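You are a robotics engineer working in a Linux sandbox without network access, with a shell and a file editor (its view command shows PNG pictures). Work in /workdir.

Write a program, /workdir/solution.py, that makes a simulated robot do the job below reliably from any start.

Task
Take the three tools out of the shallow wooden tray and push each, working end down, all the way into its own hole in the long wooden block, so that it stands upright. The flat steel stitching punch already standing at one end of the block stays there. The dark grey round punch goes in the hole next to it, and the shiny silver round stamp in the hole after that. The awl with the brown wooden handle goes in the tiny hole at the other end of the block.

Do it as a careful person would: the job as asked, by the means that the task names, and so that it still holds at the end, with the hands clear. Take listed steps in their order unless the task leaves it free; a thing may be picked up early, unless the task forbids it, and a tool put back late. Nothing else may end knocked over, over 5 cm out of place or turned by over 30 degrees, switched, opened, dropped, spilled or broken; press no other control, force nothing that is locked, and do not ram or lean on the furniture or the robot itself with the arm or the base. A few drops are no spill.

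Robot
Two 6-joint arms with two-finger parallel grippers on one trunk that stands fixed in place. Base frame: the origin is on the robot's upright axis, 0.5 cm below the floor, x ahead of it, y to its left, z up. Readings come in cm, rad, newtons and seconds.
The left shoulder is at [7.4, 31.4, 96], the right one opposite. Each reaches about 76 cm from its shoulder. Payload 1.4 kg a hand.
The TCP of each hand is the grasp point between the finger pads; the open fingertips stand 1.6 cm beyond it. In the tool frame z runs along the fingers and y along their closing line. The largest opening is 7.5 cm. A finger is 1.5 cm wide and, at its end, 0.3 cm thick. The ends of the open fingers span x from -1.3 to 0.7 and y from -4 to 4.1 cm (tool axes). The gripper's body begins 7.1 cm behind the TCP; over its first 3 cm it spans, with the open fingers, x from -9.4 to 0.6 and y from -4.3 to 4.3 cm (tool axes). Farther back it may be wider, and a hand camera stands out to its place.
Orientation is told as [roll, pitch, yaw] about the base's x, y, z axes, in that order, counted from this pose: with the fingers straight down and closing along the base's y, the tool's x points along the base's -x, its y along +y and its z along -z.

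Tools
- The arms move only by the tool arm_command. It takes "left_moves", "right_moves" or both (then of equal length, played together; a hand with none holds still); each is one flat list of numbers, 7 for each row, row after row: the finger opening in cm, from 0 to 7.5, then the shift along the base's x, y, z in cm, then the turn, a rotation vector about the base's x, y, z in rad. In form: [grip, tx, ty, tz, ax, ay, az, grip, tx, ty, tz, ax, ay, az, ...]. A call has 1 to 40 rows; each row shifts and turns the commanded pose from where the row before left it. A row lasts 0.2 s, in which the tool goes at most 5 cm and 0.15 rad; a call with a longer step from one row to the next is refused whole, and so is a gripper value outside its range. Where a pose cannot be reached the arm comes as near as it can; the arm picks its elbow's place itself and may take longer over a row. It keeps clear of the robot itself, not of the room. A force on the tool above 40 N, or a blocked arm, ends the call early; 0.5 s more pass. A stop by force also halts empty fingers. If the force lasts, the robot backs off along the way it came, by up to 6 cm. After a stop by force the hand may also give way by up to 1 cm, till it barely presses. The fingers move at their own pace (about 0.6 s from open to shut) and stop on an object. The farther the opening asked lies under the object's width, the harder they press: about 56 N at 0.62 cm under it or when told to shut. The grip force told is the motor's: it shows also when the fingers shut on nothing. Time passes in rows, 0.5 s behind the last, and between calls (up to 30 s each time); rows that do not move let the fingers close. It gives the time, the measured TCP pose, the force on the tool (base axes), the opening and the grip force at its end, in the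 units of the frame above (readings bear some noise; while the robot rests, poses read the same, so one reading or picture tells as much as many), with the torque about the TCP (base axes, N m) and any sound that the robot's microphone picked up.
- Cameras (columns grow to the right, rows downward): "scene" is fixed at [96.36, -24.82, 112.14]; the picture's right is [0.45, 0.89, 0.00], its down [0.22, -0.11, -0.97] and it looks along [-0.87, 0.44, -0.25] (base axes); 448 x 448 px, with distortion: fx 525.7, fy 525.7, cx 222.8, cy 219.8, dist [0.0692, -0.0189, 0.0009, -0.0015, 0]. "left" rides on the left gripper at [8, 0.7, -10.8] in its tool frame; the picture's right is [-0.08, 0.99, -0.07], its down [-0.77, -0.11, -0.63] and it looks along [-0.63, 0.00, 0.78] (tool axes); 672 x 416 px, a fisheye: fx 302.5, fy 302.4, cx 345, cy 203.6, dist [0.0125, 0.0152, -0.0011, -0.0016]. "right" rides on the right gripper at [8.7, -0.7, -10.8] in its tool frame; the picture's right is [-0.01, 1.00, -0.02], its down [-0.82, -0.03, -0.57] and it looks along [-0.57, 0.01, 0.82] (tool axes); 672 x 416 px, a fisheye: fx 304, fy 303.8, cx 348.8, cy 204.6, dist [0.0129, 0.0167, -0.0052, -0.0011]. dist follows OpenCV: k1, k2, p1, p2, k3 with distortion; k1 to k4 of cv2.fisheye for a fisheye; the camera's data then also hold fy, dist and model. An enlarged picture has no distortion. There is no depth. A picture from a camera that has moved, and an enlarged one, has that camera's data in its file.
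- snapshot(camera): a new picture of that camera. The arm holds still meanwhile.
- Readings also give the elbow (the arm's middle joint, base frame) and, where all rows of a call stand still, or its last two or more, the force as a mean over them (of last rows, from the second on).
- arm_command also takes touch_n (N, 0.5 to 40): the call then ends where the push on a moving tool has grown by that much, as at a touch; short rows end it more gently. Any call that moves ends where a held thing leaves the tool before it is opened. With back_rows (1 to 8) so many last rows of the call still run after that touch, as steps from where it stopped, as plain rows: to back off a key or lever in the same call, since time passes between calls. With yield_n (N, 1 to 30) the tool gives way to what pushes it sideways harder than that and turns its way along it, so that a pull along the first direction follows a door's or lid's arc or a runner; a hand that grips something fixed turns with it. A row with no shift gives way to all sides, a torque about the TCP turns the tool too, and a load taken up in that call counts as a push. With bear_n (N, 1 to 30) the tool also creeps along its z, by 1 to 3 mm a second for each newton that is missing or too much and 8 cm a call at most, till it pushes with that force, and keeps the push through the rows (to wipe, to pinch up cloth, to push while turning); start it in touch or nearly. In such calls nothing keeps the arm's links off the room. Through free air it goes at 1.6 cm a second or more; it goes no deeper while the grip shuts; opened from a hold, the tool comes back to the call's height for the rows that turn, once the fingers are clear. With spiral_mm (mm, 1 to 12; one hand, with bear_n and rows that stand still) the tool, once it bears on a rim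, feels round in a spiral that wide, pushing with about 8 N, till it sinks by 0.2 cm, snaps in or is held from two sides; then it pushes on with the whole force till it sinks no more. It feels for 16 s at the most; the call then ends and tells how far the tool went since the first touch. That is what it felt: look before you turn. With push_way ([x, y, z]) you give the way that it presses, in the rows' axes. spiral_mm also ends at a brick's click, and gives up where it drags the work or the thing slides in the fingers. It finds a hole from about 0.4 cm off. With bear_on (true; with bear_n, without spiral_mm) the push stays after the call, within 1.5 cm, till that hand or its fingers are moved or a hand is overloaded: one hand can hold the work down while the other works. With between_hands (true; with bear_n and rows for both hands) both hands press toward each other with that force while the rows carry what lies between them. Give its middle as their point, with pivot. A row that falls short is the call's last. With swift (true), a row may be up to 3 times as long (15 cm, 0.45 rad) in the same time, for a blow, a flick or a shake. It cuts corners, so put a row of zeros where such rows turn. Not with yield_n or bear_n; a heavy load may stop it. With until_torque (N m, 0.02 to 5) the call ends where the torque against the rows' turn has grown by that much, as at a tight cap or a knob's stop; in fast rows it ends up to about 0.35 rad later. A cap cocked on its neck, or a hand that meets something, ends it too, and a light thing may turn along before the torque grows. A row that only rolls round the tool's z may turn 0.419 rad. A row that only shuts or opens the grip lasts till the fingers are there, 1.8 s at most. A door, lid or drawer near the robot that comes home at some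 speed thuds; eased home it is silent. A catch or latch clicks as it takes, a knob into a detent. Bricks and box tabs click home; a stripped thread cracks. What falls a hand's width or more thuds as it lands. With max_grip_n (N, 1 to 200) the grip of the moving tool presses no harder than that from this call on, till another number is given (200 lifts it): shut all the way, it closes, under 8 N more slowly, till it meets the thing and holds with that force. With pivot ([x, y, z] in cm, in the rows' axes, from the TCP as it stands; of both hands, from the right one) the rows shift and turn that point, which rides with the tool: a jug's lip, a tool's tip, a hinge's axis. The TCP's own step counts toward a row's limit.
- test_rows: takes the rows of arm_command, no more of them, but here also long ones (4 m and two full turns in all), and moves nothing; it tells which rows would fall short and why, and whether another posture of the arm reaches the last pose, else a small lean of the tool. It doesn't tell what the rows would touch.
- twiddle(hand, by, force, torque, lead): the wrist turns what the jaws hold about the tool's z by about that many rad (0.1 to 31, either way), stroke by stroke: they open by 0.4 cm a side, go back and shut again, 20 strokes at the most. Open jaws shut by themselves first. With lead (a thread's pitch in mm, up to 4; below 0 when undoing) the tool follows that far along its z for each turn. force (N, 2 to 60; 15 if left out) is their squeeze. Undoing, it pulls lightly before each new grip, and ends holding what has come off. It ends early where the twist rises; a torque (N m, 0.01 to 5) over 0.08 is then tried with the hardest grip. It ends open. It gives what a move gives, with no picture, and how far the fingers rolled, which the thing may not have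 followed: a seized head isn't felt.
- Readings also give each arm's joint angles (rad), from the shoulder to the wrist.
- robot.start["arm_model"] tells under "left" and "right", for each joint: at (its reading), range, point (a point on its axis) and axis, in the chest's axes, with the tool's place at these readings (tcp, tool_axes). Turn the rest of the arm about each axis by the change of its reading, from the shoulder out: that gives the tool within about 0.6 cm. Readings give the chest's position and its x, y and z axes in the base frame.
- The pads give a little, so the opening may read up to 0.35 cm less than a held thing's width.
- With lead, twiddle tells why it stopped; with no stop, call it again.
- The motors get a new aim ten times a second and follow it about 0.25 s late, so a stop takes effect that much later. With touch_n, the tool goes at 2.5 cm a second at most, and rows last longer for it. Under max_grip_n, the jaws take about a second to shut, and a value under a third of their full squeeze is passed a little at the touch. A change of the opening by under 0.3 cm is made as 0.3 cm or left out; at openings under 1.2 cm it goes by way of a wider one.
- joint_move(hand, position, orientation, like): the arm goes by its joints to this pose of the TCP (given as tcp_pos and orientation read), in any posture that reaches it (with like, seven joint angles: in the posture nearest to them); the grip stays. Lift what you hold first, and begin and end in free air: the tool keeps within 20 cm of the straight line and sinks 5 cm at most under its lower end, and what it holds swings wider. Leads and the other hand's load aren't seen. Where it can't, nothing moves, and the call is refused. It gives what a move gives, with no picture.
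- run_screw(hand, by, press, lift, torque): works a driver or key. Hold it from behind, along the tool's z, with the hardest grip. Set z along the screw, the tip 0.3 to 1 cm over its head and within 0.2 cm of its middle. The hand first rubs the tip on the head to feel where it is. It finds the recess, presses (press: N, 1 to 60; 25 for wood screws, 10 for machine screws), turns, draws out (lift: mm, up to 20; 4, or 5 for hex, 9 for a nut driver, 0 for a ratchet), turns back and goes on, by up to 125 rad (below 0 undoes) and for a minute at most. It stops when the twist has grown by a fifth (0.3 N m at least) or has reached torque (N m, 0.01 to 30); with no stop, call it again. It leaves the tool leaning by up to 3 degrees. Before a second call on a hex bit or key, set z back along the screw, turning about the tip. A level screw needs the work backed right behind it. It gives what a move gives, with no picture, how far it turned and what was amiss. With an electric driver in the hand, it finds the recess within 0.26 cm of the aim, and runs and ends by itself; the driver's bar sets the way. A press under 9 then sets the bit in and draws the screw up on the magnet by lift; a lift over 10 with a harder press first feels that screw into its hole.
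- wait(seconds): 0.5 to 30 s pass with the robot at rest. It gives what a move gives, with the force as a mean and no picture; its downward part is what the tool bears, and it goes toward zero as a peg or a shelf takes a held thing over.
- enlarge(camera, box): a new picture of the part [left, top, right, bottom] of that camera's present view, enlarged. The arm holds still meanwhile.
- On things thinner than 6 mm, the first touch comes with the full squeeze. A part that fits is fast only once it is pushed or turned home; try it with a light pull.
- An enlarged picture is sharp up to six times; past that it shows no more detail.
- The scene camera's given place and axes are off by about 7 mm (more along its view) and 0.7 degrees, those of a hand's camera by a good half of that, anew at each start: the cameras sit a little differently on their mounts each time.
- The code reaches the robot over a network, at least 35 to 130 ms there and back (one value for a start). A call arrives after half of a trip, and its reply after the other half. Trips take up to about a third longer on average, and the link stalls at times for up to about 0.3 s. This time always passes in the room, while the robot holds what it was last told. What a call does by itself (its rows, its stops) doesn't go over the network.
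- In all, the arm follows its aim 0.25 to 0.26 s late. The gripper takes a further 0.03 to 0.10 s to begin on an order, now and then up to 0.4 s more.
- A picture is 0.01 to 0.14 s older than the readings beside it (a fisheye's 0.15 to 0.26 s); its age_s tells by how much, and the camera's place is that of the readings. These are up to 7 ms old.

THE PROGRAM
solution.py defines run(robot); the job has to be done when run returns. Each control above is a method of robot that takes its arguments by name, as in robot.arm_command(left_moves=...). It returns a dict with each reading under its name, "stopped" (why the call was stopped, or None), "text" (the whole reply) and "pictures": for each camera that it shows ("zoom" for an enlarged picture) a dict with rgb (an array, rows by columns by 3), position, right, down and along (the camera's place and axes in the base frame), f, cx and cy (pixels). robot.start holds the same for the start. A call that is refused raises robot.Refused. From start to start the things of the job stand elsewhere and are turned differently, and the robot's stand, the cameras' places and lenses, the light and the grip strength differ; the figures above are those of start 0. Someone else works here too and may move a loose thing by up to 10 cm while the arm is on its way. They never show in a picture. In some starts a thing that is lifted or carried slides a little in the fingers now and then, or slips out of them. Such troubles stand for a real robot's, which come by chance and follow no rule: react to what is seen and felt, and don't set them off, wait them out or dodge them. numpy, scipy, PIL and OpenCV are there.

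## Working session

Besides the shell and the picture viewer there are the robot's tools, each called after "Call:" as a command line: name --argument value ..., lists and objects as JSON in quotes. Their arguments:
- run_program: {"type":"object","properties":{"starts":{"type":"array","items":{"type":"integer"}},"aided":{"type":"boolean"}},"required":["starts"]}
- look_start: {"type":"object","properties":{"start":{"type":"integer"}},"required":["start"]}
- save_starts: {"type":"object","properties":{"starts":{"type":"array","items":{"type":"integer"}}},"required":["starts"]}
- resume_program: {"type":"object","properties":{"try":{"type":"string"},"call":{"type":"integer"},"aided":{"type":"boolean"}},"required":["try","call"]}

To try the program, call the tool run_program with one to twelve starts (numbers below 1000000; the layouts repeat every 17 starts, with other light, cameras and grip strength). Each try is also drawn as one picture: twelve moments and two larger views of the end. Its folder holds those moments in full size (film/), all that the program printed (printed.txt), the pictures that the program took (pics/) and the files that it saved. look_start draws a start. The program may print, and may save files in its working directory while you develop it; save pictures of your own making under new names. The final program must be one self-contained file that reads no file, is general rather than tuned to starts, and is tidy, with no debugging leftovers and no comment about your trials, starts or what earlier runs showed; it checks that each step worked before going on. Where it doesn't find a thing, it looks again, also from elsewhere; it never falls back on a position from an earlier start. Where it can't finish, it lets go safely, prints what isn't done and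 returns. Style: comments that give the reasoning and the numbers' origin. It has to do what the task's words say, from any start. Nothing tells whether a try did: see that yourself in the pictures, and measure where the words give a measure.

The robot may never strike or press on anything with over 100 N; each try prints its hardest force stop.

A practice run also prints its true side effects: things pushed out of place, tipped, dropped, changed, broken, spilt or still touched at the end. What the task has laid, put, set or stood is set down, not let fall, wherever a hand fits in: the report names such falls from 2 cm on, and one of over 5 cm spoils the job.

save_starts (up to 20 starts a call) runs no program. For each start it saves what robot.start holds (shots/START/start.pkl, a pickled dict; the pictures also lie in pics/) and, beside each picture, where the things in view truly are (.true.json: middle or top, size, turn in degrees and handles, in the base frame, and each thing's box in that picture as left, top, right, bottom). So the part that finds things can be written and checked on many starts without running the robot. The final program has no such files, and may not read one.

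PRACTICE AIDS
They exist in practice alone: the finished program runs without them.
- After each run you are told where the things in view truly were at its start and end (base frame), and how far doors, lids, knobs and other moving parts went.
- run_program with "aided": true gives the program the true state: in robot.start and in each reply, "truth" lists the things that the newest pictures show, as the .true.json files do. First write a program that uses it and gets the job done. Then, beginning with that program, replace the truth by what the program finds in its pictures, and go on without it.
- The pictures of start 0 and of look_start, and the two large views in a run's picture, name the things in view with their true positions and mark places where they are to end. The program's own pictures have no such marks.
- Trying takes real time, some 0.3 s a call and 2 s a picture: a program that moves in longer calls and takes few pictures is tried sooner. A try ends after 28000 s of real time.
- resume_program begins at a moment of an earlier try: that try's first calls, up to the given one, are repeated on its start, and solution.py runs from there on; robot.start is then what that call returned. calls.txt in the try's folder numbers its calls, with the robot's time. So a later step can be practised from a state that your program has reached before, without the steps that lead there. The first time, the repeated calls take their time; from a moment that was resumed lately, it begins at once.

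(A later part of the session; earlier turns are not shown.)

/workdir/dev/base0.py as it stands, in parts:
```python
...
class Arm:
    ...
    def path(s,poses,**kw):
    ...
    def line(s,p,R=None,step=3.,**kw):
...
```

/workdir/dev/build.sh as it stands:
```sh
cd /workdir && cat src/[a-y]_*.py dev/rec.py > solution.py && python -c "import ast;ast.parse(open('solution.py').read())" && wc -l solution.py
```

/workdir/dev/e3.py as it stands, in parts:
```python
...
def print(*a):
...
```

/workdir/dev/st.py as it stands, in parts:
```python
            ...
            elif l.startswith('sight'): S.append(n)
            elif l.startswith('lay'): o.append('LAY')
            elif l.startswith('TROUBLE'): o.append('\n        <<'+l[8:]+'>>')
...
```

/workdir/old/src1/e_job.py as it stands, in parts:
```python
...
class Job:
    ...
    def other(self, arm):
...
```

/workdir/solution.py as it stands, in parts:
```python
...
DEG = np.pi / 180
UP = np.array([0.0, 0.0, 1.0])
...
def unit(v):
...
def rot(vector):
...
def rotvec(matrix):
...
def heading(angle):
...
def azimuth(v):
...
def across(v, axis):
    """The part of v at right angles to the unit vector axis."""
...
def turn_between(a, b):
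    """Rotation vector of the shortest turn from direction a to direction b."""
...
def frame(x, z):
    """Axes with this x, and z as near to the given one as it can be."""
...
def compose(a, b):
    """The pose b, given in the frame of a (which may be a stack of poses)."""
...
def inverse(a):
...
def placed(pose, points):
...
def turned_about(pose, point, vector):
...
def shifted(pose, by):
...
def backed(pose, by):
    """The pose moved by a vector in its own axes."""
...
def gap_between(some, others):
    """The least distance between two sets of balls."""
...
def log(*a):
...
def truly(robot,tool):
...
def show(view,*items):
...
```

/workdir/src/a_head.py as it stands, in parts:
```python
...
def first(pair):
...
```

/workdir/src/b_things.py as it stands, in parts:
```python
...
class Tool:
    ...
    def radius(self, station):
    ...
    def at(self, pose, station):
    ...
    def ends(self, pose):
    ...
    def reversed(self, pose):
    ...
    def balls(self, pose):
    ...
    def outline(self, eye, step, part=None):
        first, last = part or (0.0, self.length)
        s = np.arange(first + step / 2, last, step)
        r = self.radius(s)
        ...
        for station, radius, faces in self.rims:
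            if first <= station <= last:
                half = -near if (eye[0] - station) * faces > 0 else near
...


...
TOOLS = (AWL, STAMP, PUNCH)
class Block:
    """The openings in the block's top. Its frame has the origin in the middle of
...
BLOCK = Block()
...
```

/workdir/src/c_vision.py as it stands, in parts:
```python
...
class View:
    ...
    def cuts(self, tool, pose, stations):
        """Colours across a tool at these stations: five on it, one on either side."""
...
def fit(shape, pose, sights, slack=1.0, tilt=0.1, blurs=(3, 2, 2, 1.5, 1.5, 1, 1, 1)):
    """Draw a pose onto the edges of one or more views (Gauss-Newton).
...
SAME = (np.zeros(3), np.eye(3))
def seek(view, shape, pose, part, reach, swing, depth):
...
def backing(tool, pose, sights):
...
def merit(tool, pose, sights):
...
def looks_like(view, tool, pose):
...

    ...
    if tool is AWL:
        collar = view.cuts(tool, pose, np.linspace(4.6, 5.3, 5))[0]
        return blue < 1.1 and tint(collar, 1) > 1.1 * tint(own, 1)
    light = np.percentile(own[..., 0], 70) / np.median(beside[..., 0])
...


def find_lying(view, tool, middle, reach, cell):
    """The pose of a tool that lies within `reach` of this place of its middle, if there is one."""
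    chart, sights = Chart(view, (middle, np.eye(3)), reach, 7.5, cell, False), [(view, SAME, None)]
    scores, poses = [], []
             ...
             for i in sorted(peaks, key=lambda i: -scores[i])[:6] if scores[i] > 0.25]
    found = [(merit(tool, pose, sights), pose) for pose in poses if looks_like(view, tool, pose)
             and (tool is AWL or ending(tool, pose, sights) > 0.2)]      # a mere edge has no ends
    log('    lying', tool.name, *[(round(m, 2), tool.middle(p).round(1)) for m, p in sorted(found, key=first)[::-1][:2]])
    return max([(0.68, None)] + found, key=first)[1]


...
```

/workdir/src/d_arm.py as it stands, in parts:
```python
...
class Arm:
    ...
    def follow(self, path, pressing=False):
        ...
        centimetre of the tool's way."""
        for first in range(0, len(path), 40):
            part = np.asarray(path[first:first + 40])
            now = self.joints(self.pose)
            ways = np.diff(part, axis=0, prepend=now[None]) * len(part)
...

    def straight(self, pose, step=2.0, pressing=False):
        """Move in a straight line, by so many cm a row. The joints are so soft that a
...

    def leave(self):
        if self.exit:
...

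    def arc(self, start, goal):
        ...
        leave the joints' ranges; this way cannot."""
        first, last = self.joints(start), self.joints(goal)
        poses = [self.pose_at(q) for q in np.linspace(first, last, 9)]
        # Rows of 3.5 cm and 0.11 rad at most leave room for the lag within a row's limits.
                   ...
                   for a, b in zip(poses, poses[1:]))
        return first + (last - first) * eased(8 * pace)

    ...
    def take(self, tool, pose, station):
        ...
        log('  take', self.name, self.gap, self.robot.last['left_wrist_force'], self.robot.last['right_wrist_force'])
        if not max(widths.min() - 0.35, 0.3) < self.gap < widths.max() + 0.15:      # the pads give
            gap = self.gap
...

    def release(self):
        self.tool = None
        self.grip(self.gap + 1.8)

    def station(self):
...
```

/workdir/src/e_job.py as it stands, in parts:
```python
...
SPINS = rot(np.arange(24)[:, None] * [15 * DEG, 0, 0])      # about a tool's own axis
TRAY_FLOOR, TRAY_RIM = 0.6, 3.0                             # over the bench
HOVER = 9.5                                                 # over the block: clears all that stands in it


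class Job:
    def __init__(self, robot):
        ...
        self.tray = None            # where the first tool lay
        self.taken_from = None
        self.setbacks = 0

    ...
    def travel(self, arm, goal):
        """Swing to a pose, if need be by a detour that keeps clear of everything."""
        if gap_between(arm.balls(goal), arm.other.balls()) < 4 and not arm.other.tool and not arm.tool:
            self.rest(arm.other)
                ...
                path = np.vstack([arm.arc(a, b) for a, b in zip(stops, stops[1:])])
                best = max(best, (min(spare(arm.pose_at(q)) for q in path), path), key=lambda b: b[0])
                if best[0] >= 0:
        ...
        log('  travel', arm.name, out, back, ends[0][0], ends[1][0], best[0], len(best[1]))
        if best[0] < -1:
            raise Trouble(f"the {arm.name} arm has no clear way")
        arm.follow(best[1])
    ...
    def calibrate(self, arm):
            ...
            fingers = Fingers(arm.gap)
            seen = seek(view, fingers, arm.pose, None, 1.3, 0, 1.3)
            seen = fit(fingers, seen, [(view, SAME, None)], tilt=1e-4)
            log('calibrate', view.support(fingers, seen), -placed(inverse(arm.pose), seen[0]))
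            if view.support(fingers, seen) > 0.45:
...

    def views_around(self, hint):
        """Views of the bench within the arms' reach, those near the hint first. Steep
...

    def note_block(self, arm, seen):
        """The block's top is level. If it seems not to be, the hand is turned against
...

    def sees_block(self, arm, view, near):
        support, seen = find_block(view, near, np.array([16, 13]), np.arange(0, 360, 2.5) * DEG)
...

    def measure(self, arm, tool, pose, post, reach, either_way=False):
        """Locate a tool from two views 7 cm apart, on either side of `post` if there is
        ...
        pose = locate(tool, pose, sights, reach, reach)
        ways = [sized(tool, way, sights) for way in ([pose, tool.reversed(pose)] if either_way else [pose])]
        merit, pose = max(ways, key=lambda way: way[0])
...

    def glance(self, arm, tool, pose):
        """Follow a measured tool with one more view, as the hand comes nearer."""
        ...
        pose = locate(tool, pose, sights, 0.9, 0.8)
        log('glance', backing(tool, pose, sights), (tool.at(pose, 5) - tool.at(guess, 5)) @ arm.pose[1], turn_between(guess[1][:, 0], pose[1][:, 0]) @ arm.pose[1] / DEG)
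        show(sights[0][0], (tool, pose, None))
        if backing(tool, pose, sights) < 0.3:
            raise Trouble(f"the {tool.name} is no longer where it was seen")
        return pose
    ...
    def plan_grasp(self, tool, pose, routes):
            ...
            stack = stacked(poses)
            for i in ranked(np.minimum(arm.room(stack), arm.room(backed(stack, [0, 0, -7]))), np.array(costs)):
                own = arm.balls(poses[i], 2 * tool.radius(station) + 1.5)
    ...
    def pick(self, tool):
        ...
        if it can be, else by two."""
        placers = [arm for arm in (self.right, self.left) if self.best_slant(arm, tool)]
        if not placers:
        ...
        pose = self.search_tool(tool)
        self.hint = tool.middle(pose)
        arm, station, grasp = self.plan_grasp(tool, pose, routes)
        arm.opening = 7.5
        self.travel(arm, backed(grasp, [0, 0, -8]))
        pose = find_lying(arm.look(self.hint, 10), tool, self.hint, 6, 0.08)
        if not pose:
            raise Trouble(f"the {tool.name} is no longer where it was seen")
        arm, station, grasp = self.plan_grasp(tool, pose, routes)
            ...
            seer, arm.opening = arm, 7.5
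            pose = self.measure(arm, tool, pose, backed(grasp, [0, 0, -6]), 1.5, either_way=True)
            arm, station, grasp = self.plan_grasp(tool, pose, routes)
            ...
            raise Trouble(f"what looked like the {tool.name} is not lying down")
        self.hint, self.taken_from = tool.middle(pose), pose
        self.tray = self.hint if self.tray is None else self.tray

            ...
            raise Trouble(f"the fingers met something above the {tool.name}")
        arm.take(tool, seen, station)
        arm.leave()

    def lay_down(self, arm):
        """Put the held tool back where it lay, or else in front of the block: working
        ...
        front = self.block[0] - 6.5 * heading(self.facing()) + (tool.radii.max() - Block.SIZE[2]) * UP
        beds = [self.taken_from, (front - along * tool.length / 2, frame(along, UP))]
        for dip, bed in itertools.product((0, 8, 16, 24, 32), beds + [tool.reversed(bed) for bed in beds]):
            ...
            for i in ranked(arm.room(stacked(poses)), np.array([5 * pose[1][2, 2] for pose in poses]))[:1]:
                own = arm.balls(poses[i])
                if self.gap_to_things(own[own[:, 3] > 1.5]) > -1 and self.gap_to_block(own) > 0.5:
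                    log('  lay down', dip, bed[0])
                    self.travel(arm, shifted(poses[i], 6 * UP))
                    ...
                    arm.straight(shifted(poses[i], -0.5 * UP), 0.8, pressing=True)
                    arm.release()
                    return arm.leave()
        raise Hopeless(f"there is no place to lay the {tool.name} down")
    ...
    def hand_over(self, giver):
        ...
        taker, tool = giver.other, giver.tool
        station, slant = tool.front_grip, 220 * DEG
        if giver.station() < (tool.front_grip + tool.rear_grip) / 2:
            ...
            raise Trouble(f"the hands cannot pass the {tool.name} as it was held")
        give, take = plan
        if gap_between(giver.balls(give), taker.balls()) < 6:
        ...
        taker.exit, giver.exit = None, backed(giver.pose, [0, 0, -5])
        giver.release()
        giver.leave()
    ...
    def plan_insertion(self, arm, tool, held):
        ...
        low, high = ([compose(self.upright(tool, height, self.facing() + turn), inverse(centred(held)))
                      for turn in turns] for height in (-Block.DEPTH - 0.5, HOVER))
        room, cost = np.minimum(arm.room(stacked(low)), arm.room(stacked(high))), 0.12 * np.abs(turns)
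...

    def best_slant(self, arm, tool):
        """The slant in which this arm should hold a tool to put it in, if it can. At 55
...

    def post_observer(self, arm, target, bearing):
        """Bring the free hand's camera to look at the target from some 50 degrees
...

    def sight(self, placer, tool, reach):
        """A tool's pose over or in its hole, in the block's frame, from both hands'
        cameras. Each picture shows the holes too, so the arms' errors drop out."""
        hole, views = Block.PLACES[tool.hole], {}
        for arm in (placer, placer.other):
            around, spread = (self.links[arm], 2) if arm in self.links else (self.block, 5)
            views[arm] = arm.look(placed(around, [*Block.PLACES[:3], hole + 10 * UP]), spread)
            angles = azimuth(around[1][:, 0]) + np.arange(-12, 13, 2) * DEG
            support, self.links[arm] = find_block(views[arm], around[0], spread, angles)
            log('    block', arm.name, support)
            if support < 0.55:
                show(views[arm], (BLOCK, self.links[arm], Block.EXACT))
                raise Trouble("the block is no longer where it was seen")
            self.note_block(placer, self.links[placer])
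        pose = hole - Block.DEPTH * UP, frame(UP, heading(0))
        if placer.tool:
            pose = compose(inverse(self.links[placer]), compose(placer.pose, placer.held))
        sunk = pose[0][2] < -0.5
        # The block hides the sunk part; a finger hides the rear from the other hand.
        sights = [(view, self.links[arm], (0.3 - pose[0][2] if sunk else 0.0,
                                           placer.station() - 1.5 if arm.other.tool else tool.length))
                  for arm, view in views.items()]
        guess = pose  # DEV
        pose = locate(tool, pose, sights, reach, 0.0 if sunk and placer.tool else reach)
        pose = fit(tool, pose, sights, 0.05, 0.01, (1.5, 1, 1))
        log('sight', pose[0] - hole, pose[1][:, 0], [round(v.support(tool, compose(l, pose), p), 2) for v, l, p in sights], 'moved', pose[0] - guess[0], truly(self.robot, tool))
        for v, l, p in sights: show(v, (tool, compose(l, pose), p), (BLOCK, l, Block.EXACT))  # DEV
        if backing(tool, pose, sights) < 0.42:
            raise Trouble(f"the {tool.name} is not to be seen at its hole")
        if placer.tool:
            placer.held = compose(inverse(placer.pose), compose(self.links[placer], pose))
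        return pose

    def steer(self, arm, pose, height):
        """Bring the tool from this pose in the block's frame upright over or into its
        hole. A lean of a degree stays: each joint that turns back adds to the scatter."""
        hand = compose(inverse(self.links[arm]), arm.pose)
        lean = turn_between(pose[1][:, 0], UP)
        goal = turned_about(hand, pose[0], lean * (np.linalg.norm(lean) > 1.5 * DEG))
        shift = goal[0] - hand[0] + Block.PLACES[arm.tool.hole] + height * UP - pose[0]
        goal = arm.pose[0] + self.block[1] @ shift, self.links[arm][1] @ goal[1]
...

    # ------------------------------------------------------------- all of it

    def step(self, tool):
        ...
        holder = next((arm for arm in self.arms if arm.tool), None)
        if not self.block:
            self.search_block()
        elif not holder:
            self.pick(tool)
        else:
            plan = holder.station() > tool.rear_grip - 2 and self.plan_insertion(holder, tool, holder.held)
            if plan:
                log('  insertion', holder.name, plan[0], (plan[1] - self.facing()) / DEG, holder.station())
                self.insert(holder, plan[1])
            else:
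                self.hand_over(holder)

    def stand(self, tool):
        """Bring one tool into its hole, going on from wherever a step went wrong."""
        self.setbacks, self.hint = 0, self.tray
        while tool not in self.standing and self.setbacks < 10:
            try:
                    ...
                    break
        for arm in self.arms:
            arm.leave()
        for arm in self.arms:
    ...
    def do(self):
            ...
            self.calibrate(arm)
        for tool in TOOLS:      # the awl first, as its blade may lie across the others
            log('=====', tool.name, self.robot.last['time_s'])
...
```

View /workdir/dev/m.png

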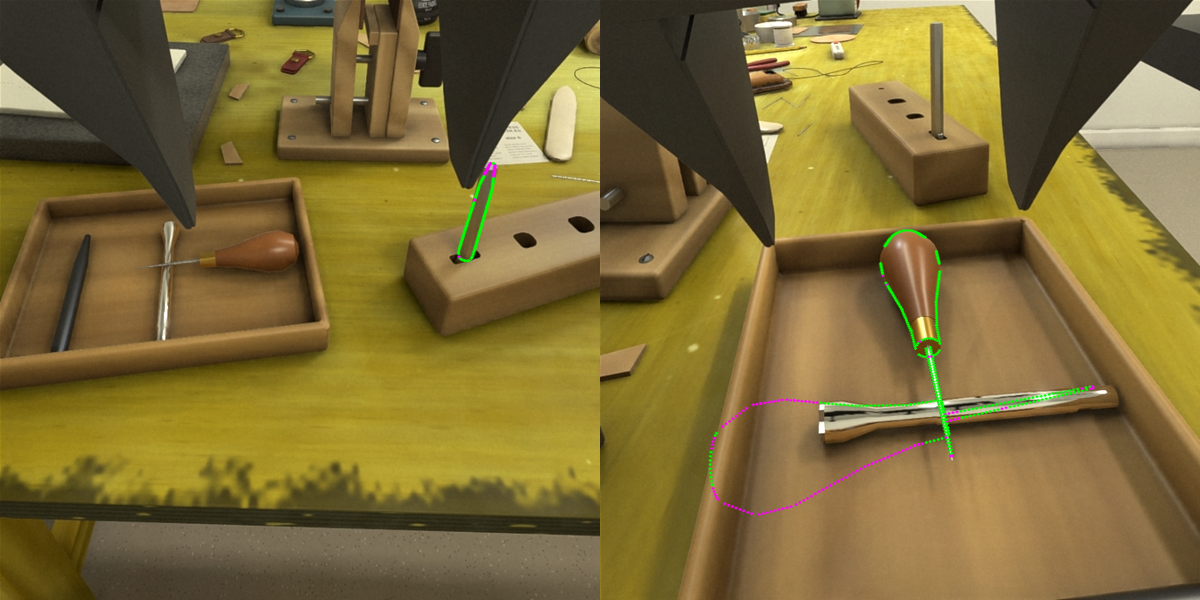

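```bash
cd /workdir && python - <<'E'
def sub(t,old,new):
    assert t.count(old)==1,(t.count(old),old); return t.replace(old,new)
def between(t,a,b,new):
    i=t.index(a); j=t.index(b,i); return t[:i]+new+t[j:]
p='/workdir/src/c_vision.py'; t=open(p).read()
t=sub(t,'''        collar = view.cuts(tool, pose, np.linspace(4.6, 5.3, 5))[0]
''','''        near_side = shifted(pose, 0.4 * unit(across(view.eye - pose[0], pose[1][:, 0])))
        collar = view.cuts(tool, near_side, np.linspace(4.6, 5.3, 5))[0]
''')
t=sub(t,'''def find_lying(view, tool, middle, reach, cell):
    """The pose of a tool that lies within `reach` of this place of its middle, if there is one."""
''','''def may_stand(view, tool, pose, block):
    """Whether what seems to lie in this pose may really stand in one of the holes."""
    sight = unit(tool.middle(pose) - view.eye)
    misses = np.cross(placed(block, Block.PLACES + 4 * UP) - view.eye, sight)
    return abs(unit(np.cross(sight, pose[1][:, 0]))[2]) < 0.15 and np.linalg.norm(misses, axis=1).min() < 3


def find_lying(view, tool, middle, reach, cell, block):
    """The pose of a tool that lies within `reach` of this place of its middle, if there is one."""
''')
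t=sub(t,'''    found = [(merit(tool, pose, sights), pose) for pose in poses if looks_like(view, tool, pose)
             and (tool''','''    found = [(merit(tool, pose, sights), pose) for pose in poses
             if looks_like(view, tool, pose) and not may_stand(view, tool, pose, block)
             and (tool''')
open(p,'w').write(t)

p='/workdir/src/d_arm.py'; t=open(p).read()
t=sub(t,'''        for first in range(0, len(path), 40):
            part = np.asarray(path[first:first + 40])
''','''        for row in range(0, len(path), 40):
            part = path[row:row + 40]
''')
t=between(t,'    def straight(','    def leave(','''    def line(self, start, goal, step):
        """Joint angles for a straight line, by so many cm a row."""
        shift, turn = goal[0] - start[0], rotvec(goal[1] @ start[1].T)
        shares = eased(max(np.linalg.norm(shift) / step, np.linalg.norm(turn) / 0.1))
        return self.joints((start[0] + shares * shift, rot(shares * turn) @ start[1]))

    def straight(self, pose, step=2.0, pressing=False):
        """The joints are so soft that a goal 1 cm inside something presses on it with about 8 N."""
        self.follow(self.line(self.pose, pose, step), pressing)

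''')
t=sub(t,'''        first, last = self.joints(start), self.joints(goal)
        poses = [self.pose_at(q) for q in np.linspace(first, last, 9)]''','''        start, goal = self.joints(start), self.joints(goal)
        poses = [self.pose_at(q) for q in np.linspace(start, goal, 9)]''')
t=sub(t,"return first + (last - first) * eased(8 * pace)","return start + (goal - start) * eased(8 * pace)")
t=sub(t,"max(widths.min() - 0.35, 0.3) < self.gap < widths.max() + 0.15:","max(widths.min() - 0.35, 0.3) < self.gap < widths.max() + 0.05:")
open(p,'w').write(t)
p='/workdir/src/b_things.py'; t=open(p).read()
t=t.replace("first, last = part or","start, end = part or").replace("np.arange(first + step / 2, last, step)","np.arange(start + step / 2, end, step)").replace("if first <= station <= last:","if start <= station <= end:")
open(p,'w').write(t)

p='/workdir/src/e_job.py'; t=open(p).read()
t=sub(t,'''TRAY_FLOOR, TRAY_RIM = 0.6, 3.0                             # over the bench
HOVER = 9.5                                                 # over the block: clears all that stands in it
''','''TRAY_FLOOR, TRAY_RIM = 0.6, 3.0                             # over the bench
''')
t=sub(t,'''        self.taken_from = None
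''','''        self.beds = []              # the poses from which the present tool was lifted
        self.mirages = []           # where it seemed to lie, but a closer look found nothing
''')
t=sub(t,''' < 4 and not arm.other.tool and not arm.tool:''',''' < 4 and not arm.other.tool:''')
t=sub(t,"path), key=lambda b: b[0])","path), key=first)")
t=sub(t,'''        if best[0] < -1:
''','''        if min(best[0], ends[1][0]) < -1:
''')
t=sub(t,'''            seen = seek(view, fingers, arm.pose, None, 1.3, 0, 1.3)
            seen = fit(fingers, seen, [(view, SAME, None)], tilt=1e-4)
''','''            seen = max((fit(fingers, pose, [(view, SAME, None)], tilt=1e-4)
                        for pose in seek(view, fingers, arm.pose, None, 1.3, 0, 1.3)),
                       key=lambda pose: view.support(fingers, pose))
''')
t=between(t,'    def views_around(','    def note_block(','''    def lookout(self, arm, spot, dip):
        """A pose from which this arm looks down on the spot about so steeply, if it can."""
        fixed = arm.other.balls()
        for bearing, less in itertools.product((0, -20, 20, -40, 40, -60, 60), (0, 6, 12)):
            pose = arm.viewpoint(spot, bearing * DEG, (dip - less) * DEG, 37)
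            if arm.room(pose) > 0.08:
                own = arm.balls(pose)
                if self.gap_to_things(own) > 3 and not (arm.other.tool and gap_between(own, fixed) < 4):
                    return pose
        return None

    def views_around(self, hint, dips=(68, 50)):
        """Views of the bench within the arms' reach, those near the hint first. A steep
        one sees behind the tray's wall and the block. A hand that holds a tool does the
        looking if it can, as it is the one that has to get there."""
        hint = np.clip(hint[:2], (40, -45), (58, 45))
        steps = sorted(itertools.product((0, -9, 9), 13 * np.arange(-7, 8), dips),
                       key=lambda step: 2.5 * abs(step[0]) + abs(step[1] - 1) + 15 * dips.index(step[2]))
        for *step, dip in steps:
            spot = np.r_[hint + step, self.bench]
            if not (38 < spot[0] < 60 and abs(spot[1]) < 50):
                continue
            for arm in sorted(self.arms, key=lambda arm: (not arm.tool, abs(spot[1] + 8 - arm.base[1]))):
                pose = self.lookout(arm, spot, dip)
                if pose:
                    arm.opening = 0.0 if arm.tool else 7.5
                    self.travel(arm, pose)
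                    yield arm, arm.look(spot, 17), spot
                    break

''')
t=between(t,'    def sees_block(','    def measure(','''    def block_views(self, dips=(68, 50)):
        """Those of the views around it that show the block, with its pose in each."""
        ahead = np.array([48, -13])     # the middle of the right arm's field of work
        for arm, view, spot in self.views_around(self.block[0] if self.block else ahead, dips):
            support, seen = find_block(view, spot + Block.SIZE * UP, np.array([16, 13]), np.arange(0, 360, 2.5) * DEG)
            log('block?', spot, support, seen[0], seen[1][:, 2])
            if support > 0.68:
                self.note_block(arm, seen)
                yield view, seen
        raise Hopeless("the block is nowhere to be seen")

    def search_tool(self, tool):
        ahead = np.array([48, 13])
        for _, view, spot in self.views_around(ahead if self.hint is None else self.hint):
            middle = spot + (TRAY_FLOOR + tool.radii.max()) * UP
            pose = find_lying(view, tool, middle, np.array([15, 14]), 0.11, self.block)
            if pose:
                # From so far its size is a poor measure of its distance: it is no lower than the bench.
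                sight = tool.middle(pose) - view.eye
                pose = shifted(pose, sight * max(middle[2] - TRAY_FLOOR - tool.middle(pose)[2], 0) / sight[2])
                if sum(np.linalg.norm(tool.middle(pose) - place) < 3 for place in self.mirages) < 2:
                    return pose
        raise Hopeless(f"the {tool.name} is nowhere to be seen")

''')
t=sub(t,"post, reach, either_way=False):","post, reach, lying=False):")
t=between(t,"        ways = [sized(tool, way","    def glance(",'''        ways = [sized(tool, way, sights) for way in ([pose, tool.reversed(pose)] if lying else [pose])]
        score, pose = max(ways, key=first)
        log('measure', [round(w[0], 2) for w in ways], tool.at(pose, 5), (tool.at(pose, 5) - tool.at(guess, 5)) @ arm.pose[1], pose[1][:, 0], turn_between(guess[1][:, 0], pose[1][:, 0]) @ arm.pose[1] / DEG)
        for v, _, _ in sights: show(v, (tool, pose, None))  # DEV
        if score < 0.5 or lying and not any(looks_like(view, tool, pose) for view, _, _ in sights):
            raise Trouble(f"the {tool.name} is not where it was expected")
        return pose

''')
t=sub(t,"log('glance', backing(tool, pose, sights),","log('glance', merit(tool, pose, sights),")
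t=sub(t,"        if backing(tool, pose, sights) < 0.3:\n","        if merit(tool, pose, sights) < 0.42:\n")
t=sub(t,"arm.room(backed(stack, [0, 0, -7]))), np.array(costs)):","arm.room(backed(stack, [0, 0, -7]))), self.varied(costs)):")
t=sub(t,'''        pose = find_lying(arm.look(self.hint, 10), tool, self.hint, 6, 0.08)
        if not pose:
''','''        pose = find_lying(arm.look(self.hint, 10), tool, self.hint, 6, 0.08, self.block)
        if not pose:
            self.mirages.append(self.hint)
''')
t=sub(t,"1.5, either_way=True)","1.5, lying=True)")
t=sub(t,"        self.hint, self.taken_from = tool.middle(pose), pose\n","        self.hint = tool.middle(pose)\n")
t=sub(t,'''        arm.take(tool, seen, station)
        arm.leave()
''','''        arm.take(tool, seen, station)
        self.beds.append(seen)
        arm.leave()
''')
t=sub(t,"beds = [self.taken_from, (front","beds = [self.beds[0], (front")
t=sub(t,'''                own = arm.balls(poses[i])
                if self.gap_to_things(own[own[:, 3] > 1.5]) > -1 and self.gap_to_block(own) > 0.5:
''','''                own = arm.balls(poses[i])
                if self.gap_to_things(own[own[:, 3] > 1.5]) > -1 and self.gap_to_block(own) > 1:
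''')
t=between(t,"        station, slant = tool.front_grip, 220 * DEG","        give, take = plan",'''        station, slants = tool.front_grip, np.array([220, 200, 240, 330, 310]) * DEG
        if giver.station() < (tool.front_grip + tool.rear_grip) / 2:
            station, slants = tool.rear_grip, self.slants(taker, tool)
        opening = 2 * tool.radius(station) + 2.6
        for slant in slants:
            plan = self.plan_handover(giver, in_hand(station, slant), opening)
            if plan:
                break
        else:
            self.lay_down(giver)
            raise Trouble(f"the hands cannot pass the {tool.name} as it was held")
''')
t=sub(t,"if self.best_slant(arm, tool)]","if self.slants(arm, tool)]")
t=sub(t,"(-Block.DEPTH - 0.5, HOVER))","(-Block.DEPTH - 0.5, 6))")
t=between(t,"    def best_slant(","    def post_observer(",'''    def slants(self, arm, tool):
        """The slants in which this arm can hold a tool to put it in, the best first. At 55
        degrees its camera sees the tool from the side, and the holes below it."""
        plans = {slant: self.plan_insertion(arm, tool, in_hand(tool.rear_grip, slant))
                 for slant in np.arange(35, 61, 5) * DEG}
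        return sorted(filter(plans.get, plans), key=lambda slant: 0.25 * abs(slant - 55 * DEG) - plans[slant][0])

''')
t=between(t,"    def sight(","    # ------------------------------------------------------------- all of it",'''    def sight(self, placer, tool, reach):
        """A tool's pose over or in its hole, in the block's frame, from both hands'
        cameras. Each picture shows the holes too, so the arms' errors drop out."""
        hole, views = Block.PLACES[tool.hole], {}
        for arm in (placer, placer.other):
            # The first picture takes in all four holes, lest one be taken for the next.
            around, spread, count = (self.links[arm], 2, 3) if arm in self.links else (self.block, 6, 4)
            views[arm] = arm.look(placed(around, [*Block.PLACES[:count], hole + 10 * UP]), spread)
            angles = azimuth(around[1][:, 0]) + np.arange(-12, 13, 2) * DEG
            support, self.links[arm] = find_block(views[arm], around[0], 1.5 * spread, angles)
            log('    block', arm.name, support, self.links[arm][0] - around[0])
            if support < 0.68:
                show(views[arm], (BLOCK, self.links[arm], Block.EXACT))
                raise Trouble("the block is no longer where it was seen")
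            self.note_block(placer, self.links[placer])
        if placer.tool:
            pose = compose(inverse(self.links[placer]), compose(placer.pose, placer.held))
            hidden, slide = (0.3 - pose[0][2], 0.0) if pose[0][2] < -0.5 else (0.0, reach)
        else:       # somewhere between home and the block's top
            pose, hidden, slide = (hole - 2 * UP, frame(UP, heading(0))), Block.DEPTH + 0.3, 2.5
        # The block hides the sunk part; a finger hides the rear from the other hand.
        sights = [(view, self.links[arm], (hidden, placer.station() - 1.5 if arm.other.tool else tool.length))
                  for arm, view in views.items()]
        guess = pose  # DEV
        pose = locate(tool, pose, sights, reach, slide)
        pose = fit(tool, pose, sights, 0.05, 0.01, (1.5, 1, 1))
        log('sight', pose[0] - hole, pose[1][:, 0], [round(v.support(tool, compose(l, pose), p), 2) for v, l, p in sights], 'moved', pose[0] - guess[0], truly(self.robot, tool))
        for v, l, p in sights: show(v, (tool, compose(l, pose), p), (BLOCK, l, Block.EXACT))  # DEV
        if min(backing(tool, pose, [one]) for one in sights) < 0.4:
            raise Trouble(f"the {tool.name} is not to be seen at its hole")
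        if placer.tool:
            held = compose(inverse(placer.pose), compose(self.links[placer], pose))
            log('    pad', placed(inverse(held), PAD))
            if np.linalg.norm(placed(inverse(held), PAD)[1:]) > 1.5:
                raise Trouble(f"what looked like the {tool.name} is not between the fingers")
            placer.held = held
        return pose

    def steered(self, arm, pose, height):
        """The hand's pose that brings the tool from this pose in the block's frame
        upright over or into its hole."""
        hand = compose(inverse(self.links[arm]), arm.pose)
        goal = turned_about(hand, pose[0], turn_between(pose[1][:, 0], UP))
        shift = goal[0] - hand[0] + Block.PLACES[arm.tool.hole] + height * UP - pose[0]
        return arm.pose[0] + self.block[1] @ shift, self.links[arm][1] @ goal[1]

    def enter(self, arm):
        """Bring the working end into its hole, and tell the tool's pose.

        The joints have up to 0.5 cm of play, the stamp 0.13 cm in its hole. So each
        correction goes round by the same point above and beside its goal: the play is
        then taken up as it was before, and as it will be on the way down."""
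        tool = arm.tool
        for tries in range(14):
            pose = self.sight(arm, tool, 1.2 if tries else 2.2)
            *aside, height = pose[0] - Block.PLACES[tool.hole]
            if height < -0.35 and np.hypot(*aside) < 0.8:
                return pose
            if np.hypot(*aside) > 4:
                raise Trouble(f"the {tool.name} is far from its hole")
            if 0.15 < height < 1.2 and np.abs(aside).max() < 0.1 + 0.01 * tries:
                log('  steer', -1)
                arm.straight(shifted(arm.pose, -(height + 1.2) * UP), 0.5, pressing=True)
            else:
                log('  steer', 1)
                goal = self.steered(arm, pose, 0.6)
                above, arm.exit = shifted(backed(goal, [0, 1, 0]), 1.6 * UP), shifted(goal, 3.5 * UP)
                arm.follow(np.vstack([arm.line(arm.pose, above, 0.8), arm.line(above, goal, 0.5)]))
        raise Trouble(f"the {tool.name} does not go into its hole")

    def push_home(self, arm):
        pose = self.enter(arm)
        for beyond in (0.8, 1.6, 2.6):
            arm.straight(self.steered(arm, pose, -Block.DEPTH - beyond), 0.5, pressing=True)
            log('  steer', -4, self.robot.last[arm.name + '_wrist_force'])
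            pose = self.sight(arm, arm.tool, 1.2)
            if is_home(arm.tool, pose):
                return arm.straight(arm.pose)       # ease off, or the hand springs as it opens
        raise Trouble(f"the {arm.tool.name} does not go all the way in")

    def insert(self, arm):
        tool = arm.tool
        self.rest(arm.other)
        next(self.block_views())        # it may have been moved meanwhile
        plan = self.plan_insertion(arm, tool, arm.held)
        if not plan:
            raise Trouble("the block has been moved out of this hand's reach")
        log('  insertion', arm.name, plan[0], (plan[1] - self.facing()) / DEG, arm.station())
        self.travel(arm, compose(self.upright(tool, 3.5, plan[1]), inverse(centred(arm.held))))
        self.post_observer(arm.other, self.upright(tool, 3, 0)[0], plan[1])
        self.links, self.hint = {}, self.upright(tool, 0, 0)[0]
        try:
            self.push_home(arm)
        except Slipped as slip:     # it may well have slipped into the hole
            print(slip)
        grasp, arm.exit = arm.pose, shifted(backed(arm.pose, [0, 0, -3]), 3 * UP)
        arm.release(tool)
        arm.leave()
        pose = self.sight(arm, tool, 2.2)
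        if is_home(tool, pose):
            return self.standing.add(tool)
        # It stands, but not as it should: take it again.
        pose, arm.exit = compose(self.links[arm], pose), shifted(arm.pose, UP)
        arm.straight((tool.at(pose, tool.rear_grip) - grasp[1] @ PAD, grasp[1]), 0.8)
        arm.take(tool, pose, tool.rear_grip)
        arm.exit = shifted(arm.pose, 6 * UP)
        raise Trouble(f"the {tool.name} was not home in its hole")

    def inspect(self):
        """Forget those tools that none of three views shows standing in their holes."""
        unseen = set(self.standing)
        for view, link in itertools.islice(self.block_views((45,)), 3 if unseen else 0):
            for tool in list(unseen):
                sights = [(view, link, (Block.DEPTH + 0.3, tool.length))]
                pose = Block.PLACES[tool.hole] - Block.DEPTH * UP, frame(UP, heading(0))
                pose = locate(tool, pose, sights, 1.5, 1.0)
                log('  inspect', tool.name, backing(tool, pose, sights), pose[0] - Block.PLACES[tool.hole], pose[1][:, 0])
                show(view, (tool, compose(link, pose), sights[0][2]))
                if backing(tool, pose, sights) > 0.5:
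                    unseen.remove(tool)
            if not unseen:
                break
        self.standing -= unseen

''')
t=between(t,"        if not self.block:\n            self.search_block()","    def stand(",'''        if not self.block:
            next(self.block_views())
        elif not holder:
            self.pick(tool)
        elif holder.station() > tool.rear_grip - 2 and self.plan_insertion(holder, tool, holder.held):
            self.insert(holder)
        else:
            self.hand_over(holder)

''')
t=sub(t,"self.setbacks, self.hint = 0, self.tray\n","self.setbacks, self.hint, self.beds, self.mirages = 0, self.tray, [], []\n")
t=between(t,"        for tool in TOOLS:      # the awl first","        for arm in self.arms:\n            self.rest(arm)",'''        for _ in range(2):
            for tool in TOOLS:      # the awl first, as its blade may lie across the others
                log('=====', tool.name, self.robot.last['time_s'])
                self.stand(tool)
            self.inspect()
            if len(self.standing) == len(TOOLS):
                break
''')
t=sub(t,"                    arm.release()\n","                    arm.release(tool)\n")
t=sub(t,"giver.release()","giver.release(tool)")
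open(p,'w').write(t)
p='/workdir/src/d_arm.py'; t=open(p).read()
t=sub(t,'''    def release(self):
        self.tool = None
        self.grip(self.gap + 1.8)
''','''    def release(self, tool):
        self.tool = None
        self.grip(max(self.gap, 2 * tool.radius(self.station())) + 1.7)
''')
open(p,'w').write(t)
p='/workdir/dev/st.py'; t=open(p).read()
t=sub(t,'''o.append('M'+'/'.join(re.findall(r'0(\\.\\d+)',l.split(']')[0])))''','''o.append('M'+'/'.join(re.findall(r'([1-9]?\\.\\d+)',l.split(']')[0])))''')
t=sub(t,"            elif l.startswith('lay')","            elif l.startswith('inspect'): o.append(f'I{n[0]:.2f}'.replace('0.','.'))\n            elif l.startswith('lay')")
open(p,'w').write(t)
E
sh dev/build.sh; python -m pyflakes solution.py 2>/dev/null | head; cat > dev/ed.py <<'E'
class Ed:
    def __init__(s,name): s.p=f'/workdir/src/{name}.py'; s.t=open(s.p).read()
    def __enter__(s): return s
    def __exit__(s,k,*a):
        if not k: open(s.p,'w').write(s.t)
    def sub(s,old,new):
        assert s.t.count(old)==1,(s.t.count(old),old); s.t=s.t.replace(old,new)
    def between(s,a,b,new):
        i=s.t.index(a); j=s.t.index(b,i); s.t=s.t[:i]+new+s.t[j:]
E
```

```text
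1475 solution.py
```

Call:
run_program --starts '[107,108,103,101]'

```text
start 107: the program ran to its end; ended at 303 s after 172 calls; force stops 0; side effects: none; picture: runs/014_start107/film.png
truly, at the start (base frame, cm): round hole punch middle [41.4, 19.2, 81.2], turned -71.0 degrees; round hole punch hole top [50.0, -9.3, 80.8], turned -87.0 degrees; star stamp middle [43.3, 13.4, 81.2], turned -71.0 degrees; star stamp hole top [50.3, -14.1, 80.8], turned -87.0 degrees; scratch awl middle [45.4, 10.1, 81.9], turned 131.0 degrees; awl hole top [50.5, -18.9, 80.8], turned -87.0 degrees; stitching punch middle [49.8, -4.5, 86.4], turned -78.0 degrees; finished work tray middle [44.5, 13.7, 81.3], turned -71.0 degrees; tool block middle [50.2, -11.7, 82.1], turned -87.0 degrees; clamp jaw middle [64.7, 19.7, 88.7], slid to 0.0 (shut 0.0, open 0.8); clamp screw middle [65.5, 11.9, 88.6], turned to 0.0 degrees (shut 0.0, open 720.0); broken needle point middle [57.5, -4.6, 80.1], turned -76.0 degrees; leather offcut middle [62.4, 30.0, 80.2], turned 50.0 degrees; opened needle packet middle [65.2, 4.1, 80.1], its own corners [[61.2, 6.9, 80.1], [62.9, -0.1, 80.1], [69.3, 1.4, 80.1], [67.6, 8.4, 80.1]], 100% lying open; spare harness needle middle [61.1, -6.8, 80.1], turned -80.0 degrees
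truly, at the end (base frame, cm): round hole punch middle [50.2, -9.1, 85.9], turned 14.0 degrees; round hole punch hole top [50.0, -9.3, 80.8], turned -87.0 degrees; star stamp middle [50.4, -14.2, 86.1], turned 35.0 degrees; star stamp hole top [50.3, -14.1, 80.8], turned -87.0 degrees; scratch awl middle [50.8, -18.9, 86.6], turned 93.0 degrees; awl hole top [50.6, -18.9, 80.8], turned -87.0 degrees; stitching punch middle [49.8, -4.5, 86.4], turned -78.0 degrees; finished work tray middle [44.4, 13.8, 81.3], turned -71.0 degrees; tool block middle [50.2, -11.7, 82.1], turned -87.0 degrees; thread burner middle [61.8, -42.2, 80.9], turned -87.0 degrees; leather offcut middle [62.4, 30.0, 80.2], turned 50.0 degrees; clamp jaw middle [64.7, 19.7, 88.7], slid to 0.0 (shut 0.0, open 0.8); punching pad middle [67.9, 47.6, 83.3], turned -86.0 degrees; granite slab middle [67.9, 47.6, 81.5], turned -83.0 degrees; waxed thread middle [67.8, -26.3, 80.1]; clamp screw middle [65.5, 11.9, 88.6], turned to 0.0 degrees (shut 0.0, open 720.0)
truly, parts that move: clamp jaw slides from 0 (shut) to 8 (open) mm: 0 at the start, 0 to 0 on the way, 0 at the end; clamp screw turns from 0 (shut) to 720 (open) degrees: 0 at the start, 0 to 0 on the way, 0 at the end; thread burner button slides from 0 (shut) to 2 (open) mm: -0 at the start, -0 to -0 on the way, -0 at the end; car key fob unlock button slides from 0 (shut) to 1 (open) mm: -0 at the start, -0 to -0 on the way, -0 at the end; car key fob lock button slides from 0 (shut) to 1 (open) mm: -0 at the start, -0 to -0 on the way, -0 at the end
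the round punch is no longer where it was seen

start 108: the program ran to its end; ended at 490 s after 272 calls; force stops 0; side effects: none; picture: runs/014_start108/film.png
truly, at the start (base frame, cm): round hole punch middle [46.2, 29.6, 81.7], turned -80.0 degrees; round hole punch hole top [49.6, -1.2, 81.4], turned -69.0 degrees; star stamp middle [47.2, 23.5, 81.7], turned -80.0 degrees; star stamp hole top [51.3, -5.7, 81.4], turned -69.0 degrees; scratch awl middle [48.8, 20.1, 82.4], turned 178.0 degrees; awl hole top [53.0, -10.2, 81.4], turned -69.0 degrees; stitching punch middle [47.9, 3.2, 86.9], turned 117.0 degrees; tool block middle [50.4, -3.5, 82.6], turned -69.0 degrees; broken needle point middle [60.9, -10.2, 80.6], turned -99.0 degrees; finished work tray middle [48.4, 23.6, 81.9], turned -80.0 degrees; clamp screw middle [67.0, 3.2, 89.1], turned to 0.0 degrees (shut 0.0, open 720.0); opened needle packet middle [66.1, -4.5, 80.7], its own corners [[62.3, -1.4, 80.6], [63.4, -8.6, 80.6], [70.0, -7.5, 80.6], [68.8, -0.4, 80.6]], 100% lying open
truly, at the end (base frame, cm): round hole punch middle [49.6, -1.1, 86.4], turned 97.0 degrees; round hole punch hole top [49.6, -1.2, 81.4], turned -69.0 degrees; star stamp middle [51.4, -5.7, 86.6], turned -122.0 degrees; star stamp hole top [51.3, -5.7, 81.4], turned -69.0 degrees; scratch awl middle [52.5, -10.0, 87.1], turned 149.0 degrees; awl hole top [53.0, -10.2, 81.4], turned -69.0 degrees; stitching punch middle [47.9, 3.3, 86.9], turned 117.0 degrees; finished work tray middle [48.3, 23.5, 81.9], turned -80.0 degrees; waxed thread middle [63.8, -36.8, 80.7]; leather offcut middle [63.0, 21.4, 80.7], turned 16.0 degrees; thread burner middle [64.6, -51.0, 81.4], turned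 -77.0 degrees; spare harness needle middle [63.5, -21.0, 80.6], turned -91.0 degrees; tool block middle [50.4, -3.5, 82.6], turned -69.0 degrees; punching pad middle [71.0, 38.1, 83.9], turned -95.0 degrees; spare harness needle middle [65.3, -19.9, 80.6], turned -54.0 degrees; car key fob unlock button middle [69.4, -27.1, 82.2], slid to -0.0 (shut 0.0, open 0.1)
truly, parts that move: clamp screw turns from 0 (shut) to 720 (open) degrees: 0 at the start, 0 to 0 on the way, 0 at the end; car key fob unlock button slides from 0 (shut) to 1 (open) mm: -0 at the start, -0 to -0 on the way, -0 at the end; clamp jaw slides from 0 (shut) to 8 (open) mm: 0 at the start, 0 to 0 on the way, 0 at the end
the awl does not go into its hole
the round stamp has slipped out of the fingers
the round punch has slipped out of the fingers
the round punch is no longer where it was seen

start 103: the program ran to its end; ended at 341 s after 190 calls; force stops 0; side effects: none; picture: runs/014_start103/film.png
truly, at the start (base frame, cm): round hole punch middle [43.2, 27.2, 80.4], turned -96.0 degrees; round hole punch hole top [47.8, -5.3, 80.0], turned -94.0 degrees; star stamp middle [42.5, 20.8, 80.4], turned -96.0 degrees; star stamp hole top [47.5, -10.1, 80.0], turned -94.0 degrees; scratch awl middle [43.5, 16.5, 81.1], turned 6.0 degrees; awl hole top [47.1, -14.8, 80.0], turned -94.0 degrees; stitching punch middle [48.2, -0.5, 85.5], turned -98.0 degrees; tool block middle [47.7, -7.7, 81.2], turned -94.0 degrees; spare harness needle middle [56.0, -11.8, 79.3], turned -111.0 degrees; broken needle point middle [57.1, -4.4, 79.3], turned -88.0 degrees; finished work tray middle [43.5, 20.6, 80.6], turned -96.0 degrees; spare harness needle middle [60.7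, -15.8, 79.3], turned -116.0 degrees; clamp screw middle [63.8, 9.1, 87.8], turned to 0.0 degrees (shut 0.0, open 720.0); opened needle packet middle [63.2, 1.4, 79.3], its own corners [[59.2, 4.3, 79.3], [60.6, -2.8, 79.3], [67.1, -1.5, 79.3], [65.7, 5.5, 79.3]], 100% lying open; punching pad middle [65.8, 45.1, 82.7], turned -87.0 degrees
truly, at the end (base frame, cm): round hole punch middle [48.0, -5.2, 85.1], turned 63.0 degrees; round hole punch hole top [47.9, -5.3, 80.0], turned -94.0 degrees; star stamp middle [47.6, -10.0, 85.3], turned 27.0 degrees; star stamp hole top [47.5, -10.1, 80.0], turned -94.0 degrees; scratch awl middle [46.8, -14.4, 85.8], turned 103.0 degrees; awl hole top [47.1, -14.8, 80.0], turned -94.0 degrees; stitching punch middle [48.2, -0.5, 85.5], turned -98.0 degrees; finished work tray middle [43.5, 20.7, 80.6], turned -96.0 degrees; tool block middle [47.7, -7.7, 81.2], turned -94.0 degrees; waxed thread middle [62.2, -30.0, 79.5]; thread burner middle [63.3, -42.5, 80.1], turned -105.0 degrees; clamp jaw middle [63.4, 16.9, 87.9], slid to 0.0 (shut 0.0, open 0.8); punching pad middle [65.8, 45.1, 82.7], turned -87.0 degrees; spare harness needle middle [56.0, -11.8, 79.3], turned -111.0 degrees; granite slab middle [65.8, 45.1, 80.8], turned -84.0 degrees; spare harness needle middle [60.7, -15.8, 79.3], turned -116.0 degrees
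truly, parts that move: clamp screw turns from 0 (shut) to 720 (open) degrees: 0 at the start, 0 to 0 on the way, 0 at the end; clamp jaw slides from 0 (shut) to 8 (open) mm: 0 at the start, 0 to 0 on the way, 0 at the end; thread burner button slides from 0 (shut) to 2 (open) mm: -0 at the start, -0 to -0 on the way, -0 at the end; car key fob unlock button slides from 0 (shut) to 1 (open) mm: -0 at the start, -0 to -0 on the way, -0 at the end; car key fob lock button slides from 0 (shut) to 1 (open) mm: -0 at the start, -0 to -0 on the way, -0 at the end
the round punch has slipped out of the fingers

start 101: the program ran to its end; ended at 1015 s after 409 calls; force stops 0; side effects: none; picture: runs/014_start101/film.png
truly, at the start (base frame, cm): round hole punch middle [44.9, 4.0, 80.6], turned -96.0 degrees; round hole punch hole top [46.5, -23.2, 80.3], turned -88.0 degrees; star stamp middle [44.5, -1.6, 80.6], turned -96.0 degrees; star stamp hole top [46.7, -28.0, 80.3], turned -88.0 degrees; scratch awl middle [44.7, -4.3, 81.3], turned 128.0 degrees; awl hole top [46.8, -32.8, 80.3], turned -88.0 degrees; stitching punch middle [46.3, -18.4, 85.8], turned 92.0 degrees; tool block middle [46.6, -25.6, 81.5], turned -88.0 degrees; finished work tray middle [45.3, -1.0, 80.7], turned -96.0 degrees; waxed thread middle [58.4, -40.5, 79.6]; thread burner middle [53.4, -52.0, 80.4], turned -55.0 degrees; leather key fob holder middle [67.3, -32.8, 80.7], turned -151.0 degrees
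truly, at the end (base frame, cm): round hole punch middle [50.7, -0.2, 82.1], turned -108.0 degrees; round hole punch hole top [46.5, -23.2, 80.3], turned -88.0 degrees; star stamp middle [46.8, -27.9, 85.6], turned 111.0 degrees; star stamp hole top [46.7, -28.0, 80.3], turned -88.0 degrees; scratch awl middle [47.1, -32.8, 86.1], turned 93.0 degrees; awl hole top [46.9, -32.8, 80.3], turned -88.0 degrees; stitching punch middle [46.3, -18.4, 85.8], turned 92.0 degrees; tool block middle [46.6, -25.6, 81.5], turned -88.0 degrees; spare harness needle middle [54.3, -23.2, 79.6], turned -43.0 degrees; thread burner middle [53.4, -52.0, 80.4], turned -55.0 degrees; waxed thread middle [58.4, -40.5, 79.6]; spare harness needle middle [58.5, -26.8, 79.6], turned -82.0 degrees; spare harness needle middle [56.8, -19.1, 79.6], turned -116.0 degrees; broken needle point middle [58.0, -15.4, 79.6], turned -107.0 degrees; car key fob unlock button middle [65.5, -32.9, 81.1], slid to -0.0 (shut 0.0, open 0.1); car key fob lock button middle [66.2, -34.1, 81.1], slid to -0.0 (shut 0.0, open 0.1)
truly, parts that move: thread burner button slides from 0 (shut) to 2 (open) mm: -0 at the start, -0 to -0 on the way, -0 at the end; car key fob unlock button slides from 0 (shut) to 1 (open) mm: -0 at the start, -0 to -0 on the way, -0 at the end; car key fob lock button slides from 0 (shut) to 1 (open) mm: -0 at the start, -0 to -0 on the way, -0 at the end; clamp screw turns from 0 (shut) to 720 (open) degrees: 0 at the start, 0 to 0 on the way, 0 at the end; clamp jaw slides from 0 (shut) to 8 (open) mm: 0 at the start, 0 to 0 on the way, 0 at the end; red key loop rivet slides from 0 (shut) to 2 (open) mm: -0 at the start, -0 to -0 on the way, -0 at the end
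the round stamp has slipped out of the fingers
the round stamp has slipped out of the fingers
the block is no longer where it was seen
the block is no longer where it was seen
the block is no longer where it was seen
the block is no longer where it was seen
the block is no longer where it was seen
the block is no longer where it was seen
the block is no longer where it was seen
the round punch is not where it was expected
the round punch is not where it was expected
the round punch is not where it was expected
the round punch is not where it was expected
the round punch is not where it was expected
the round punch is not where it was expected
the round punch is not where it was expected
the round punch is not where it was expected
the block is no longer where it was seen
the block is no longer where it was seen
the block is no longer where it was seen
the block is no longer where it was seen
the block is no longer where it was seen
the block is no longer where it was seen
the block is no longer where it was seen
the block is no longer where it was seen
the block is no longer where it was seen
the block is no longer where it was seen
the block is no longer where it was seen
the block is no longer where it was seen
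Not done: the round punch is not in its hole.
```

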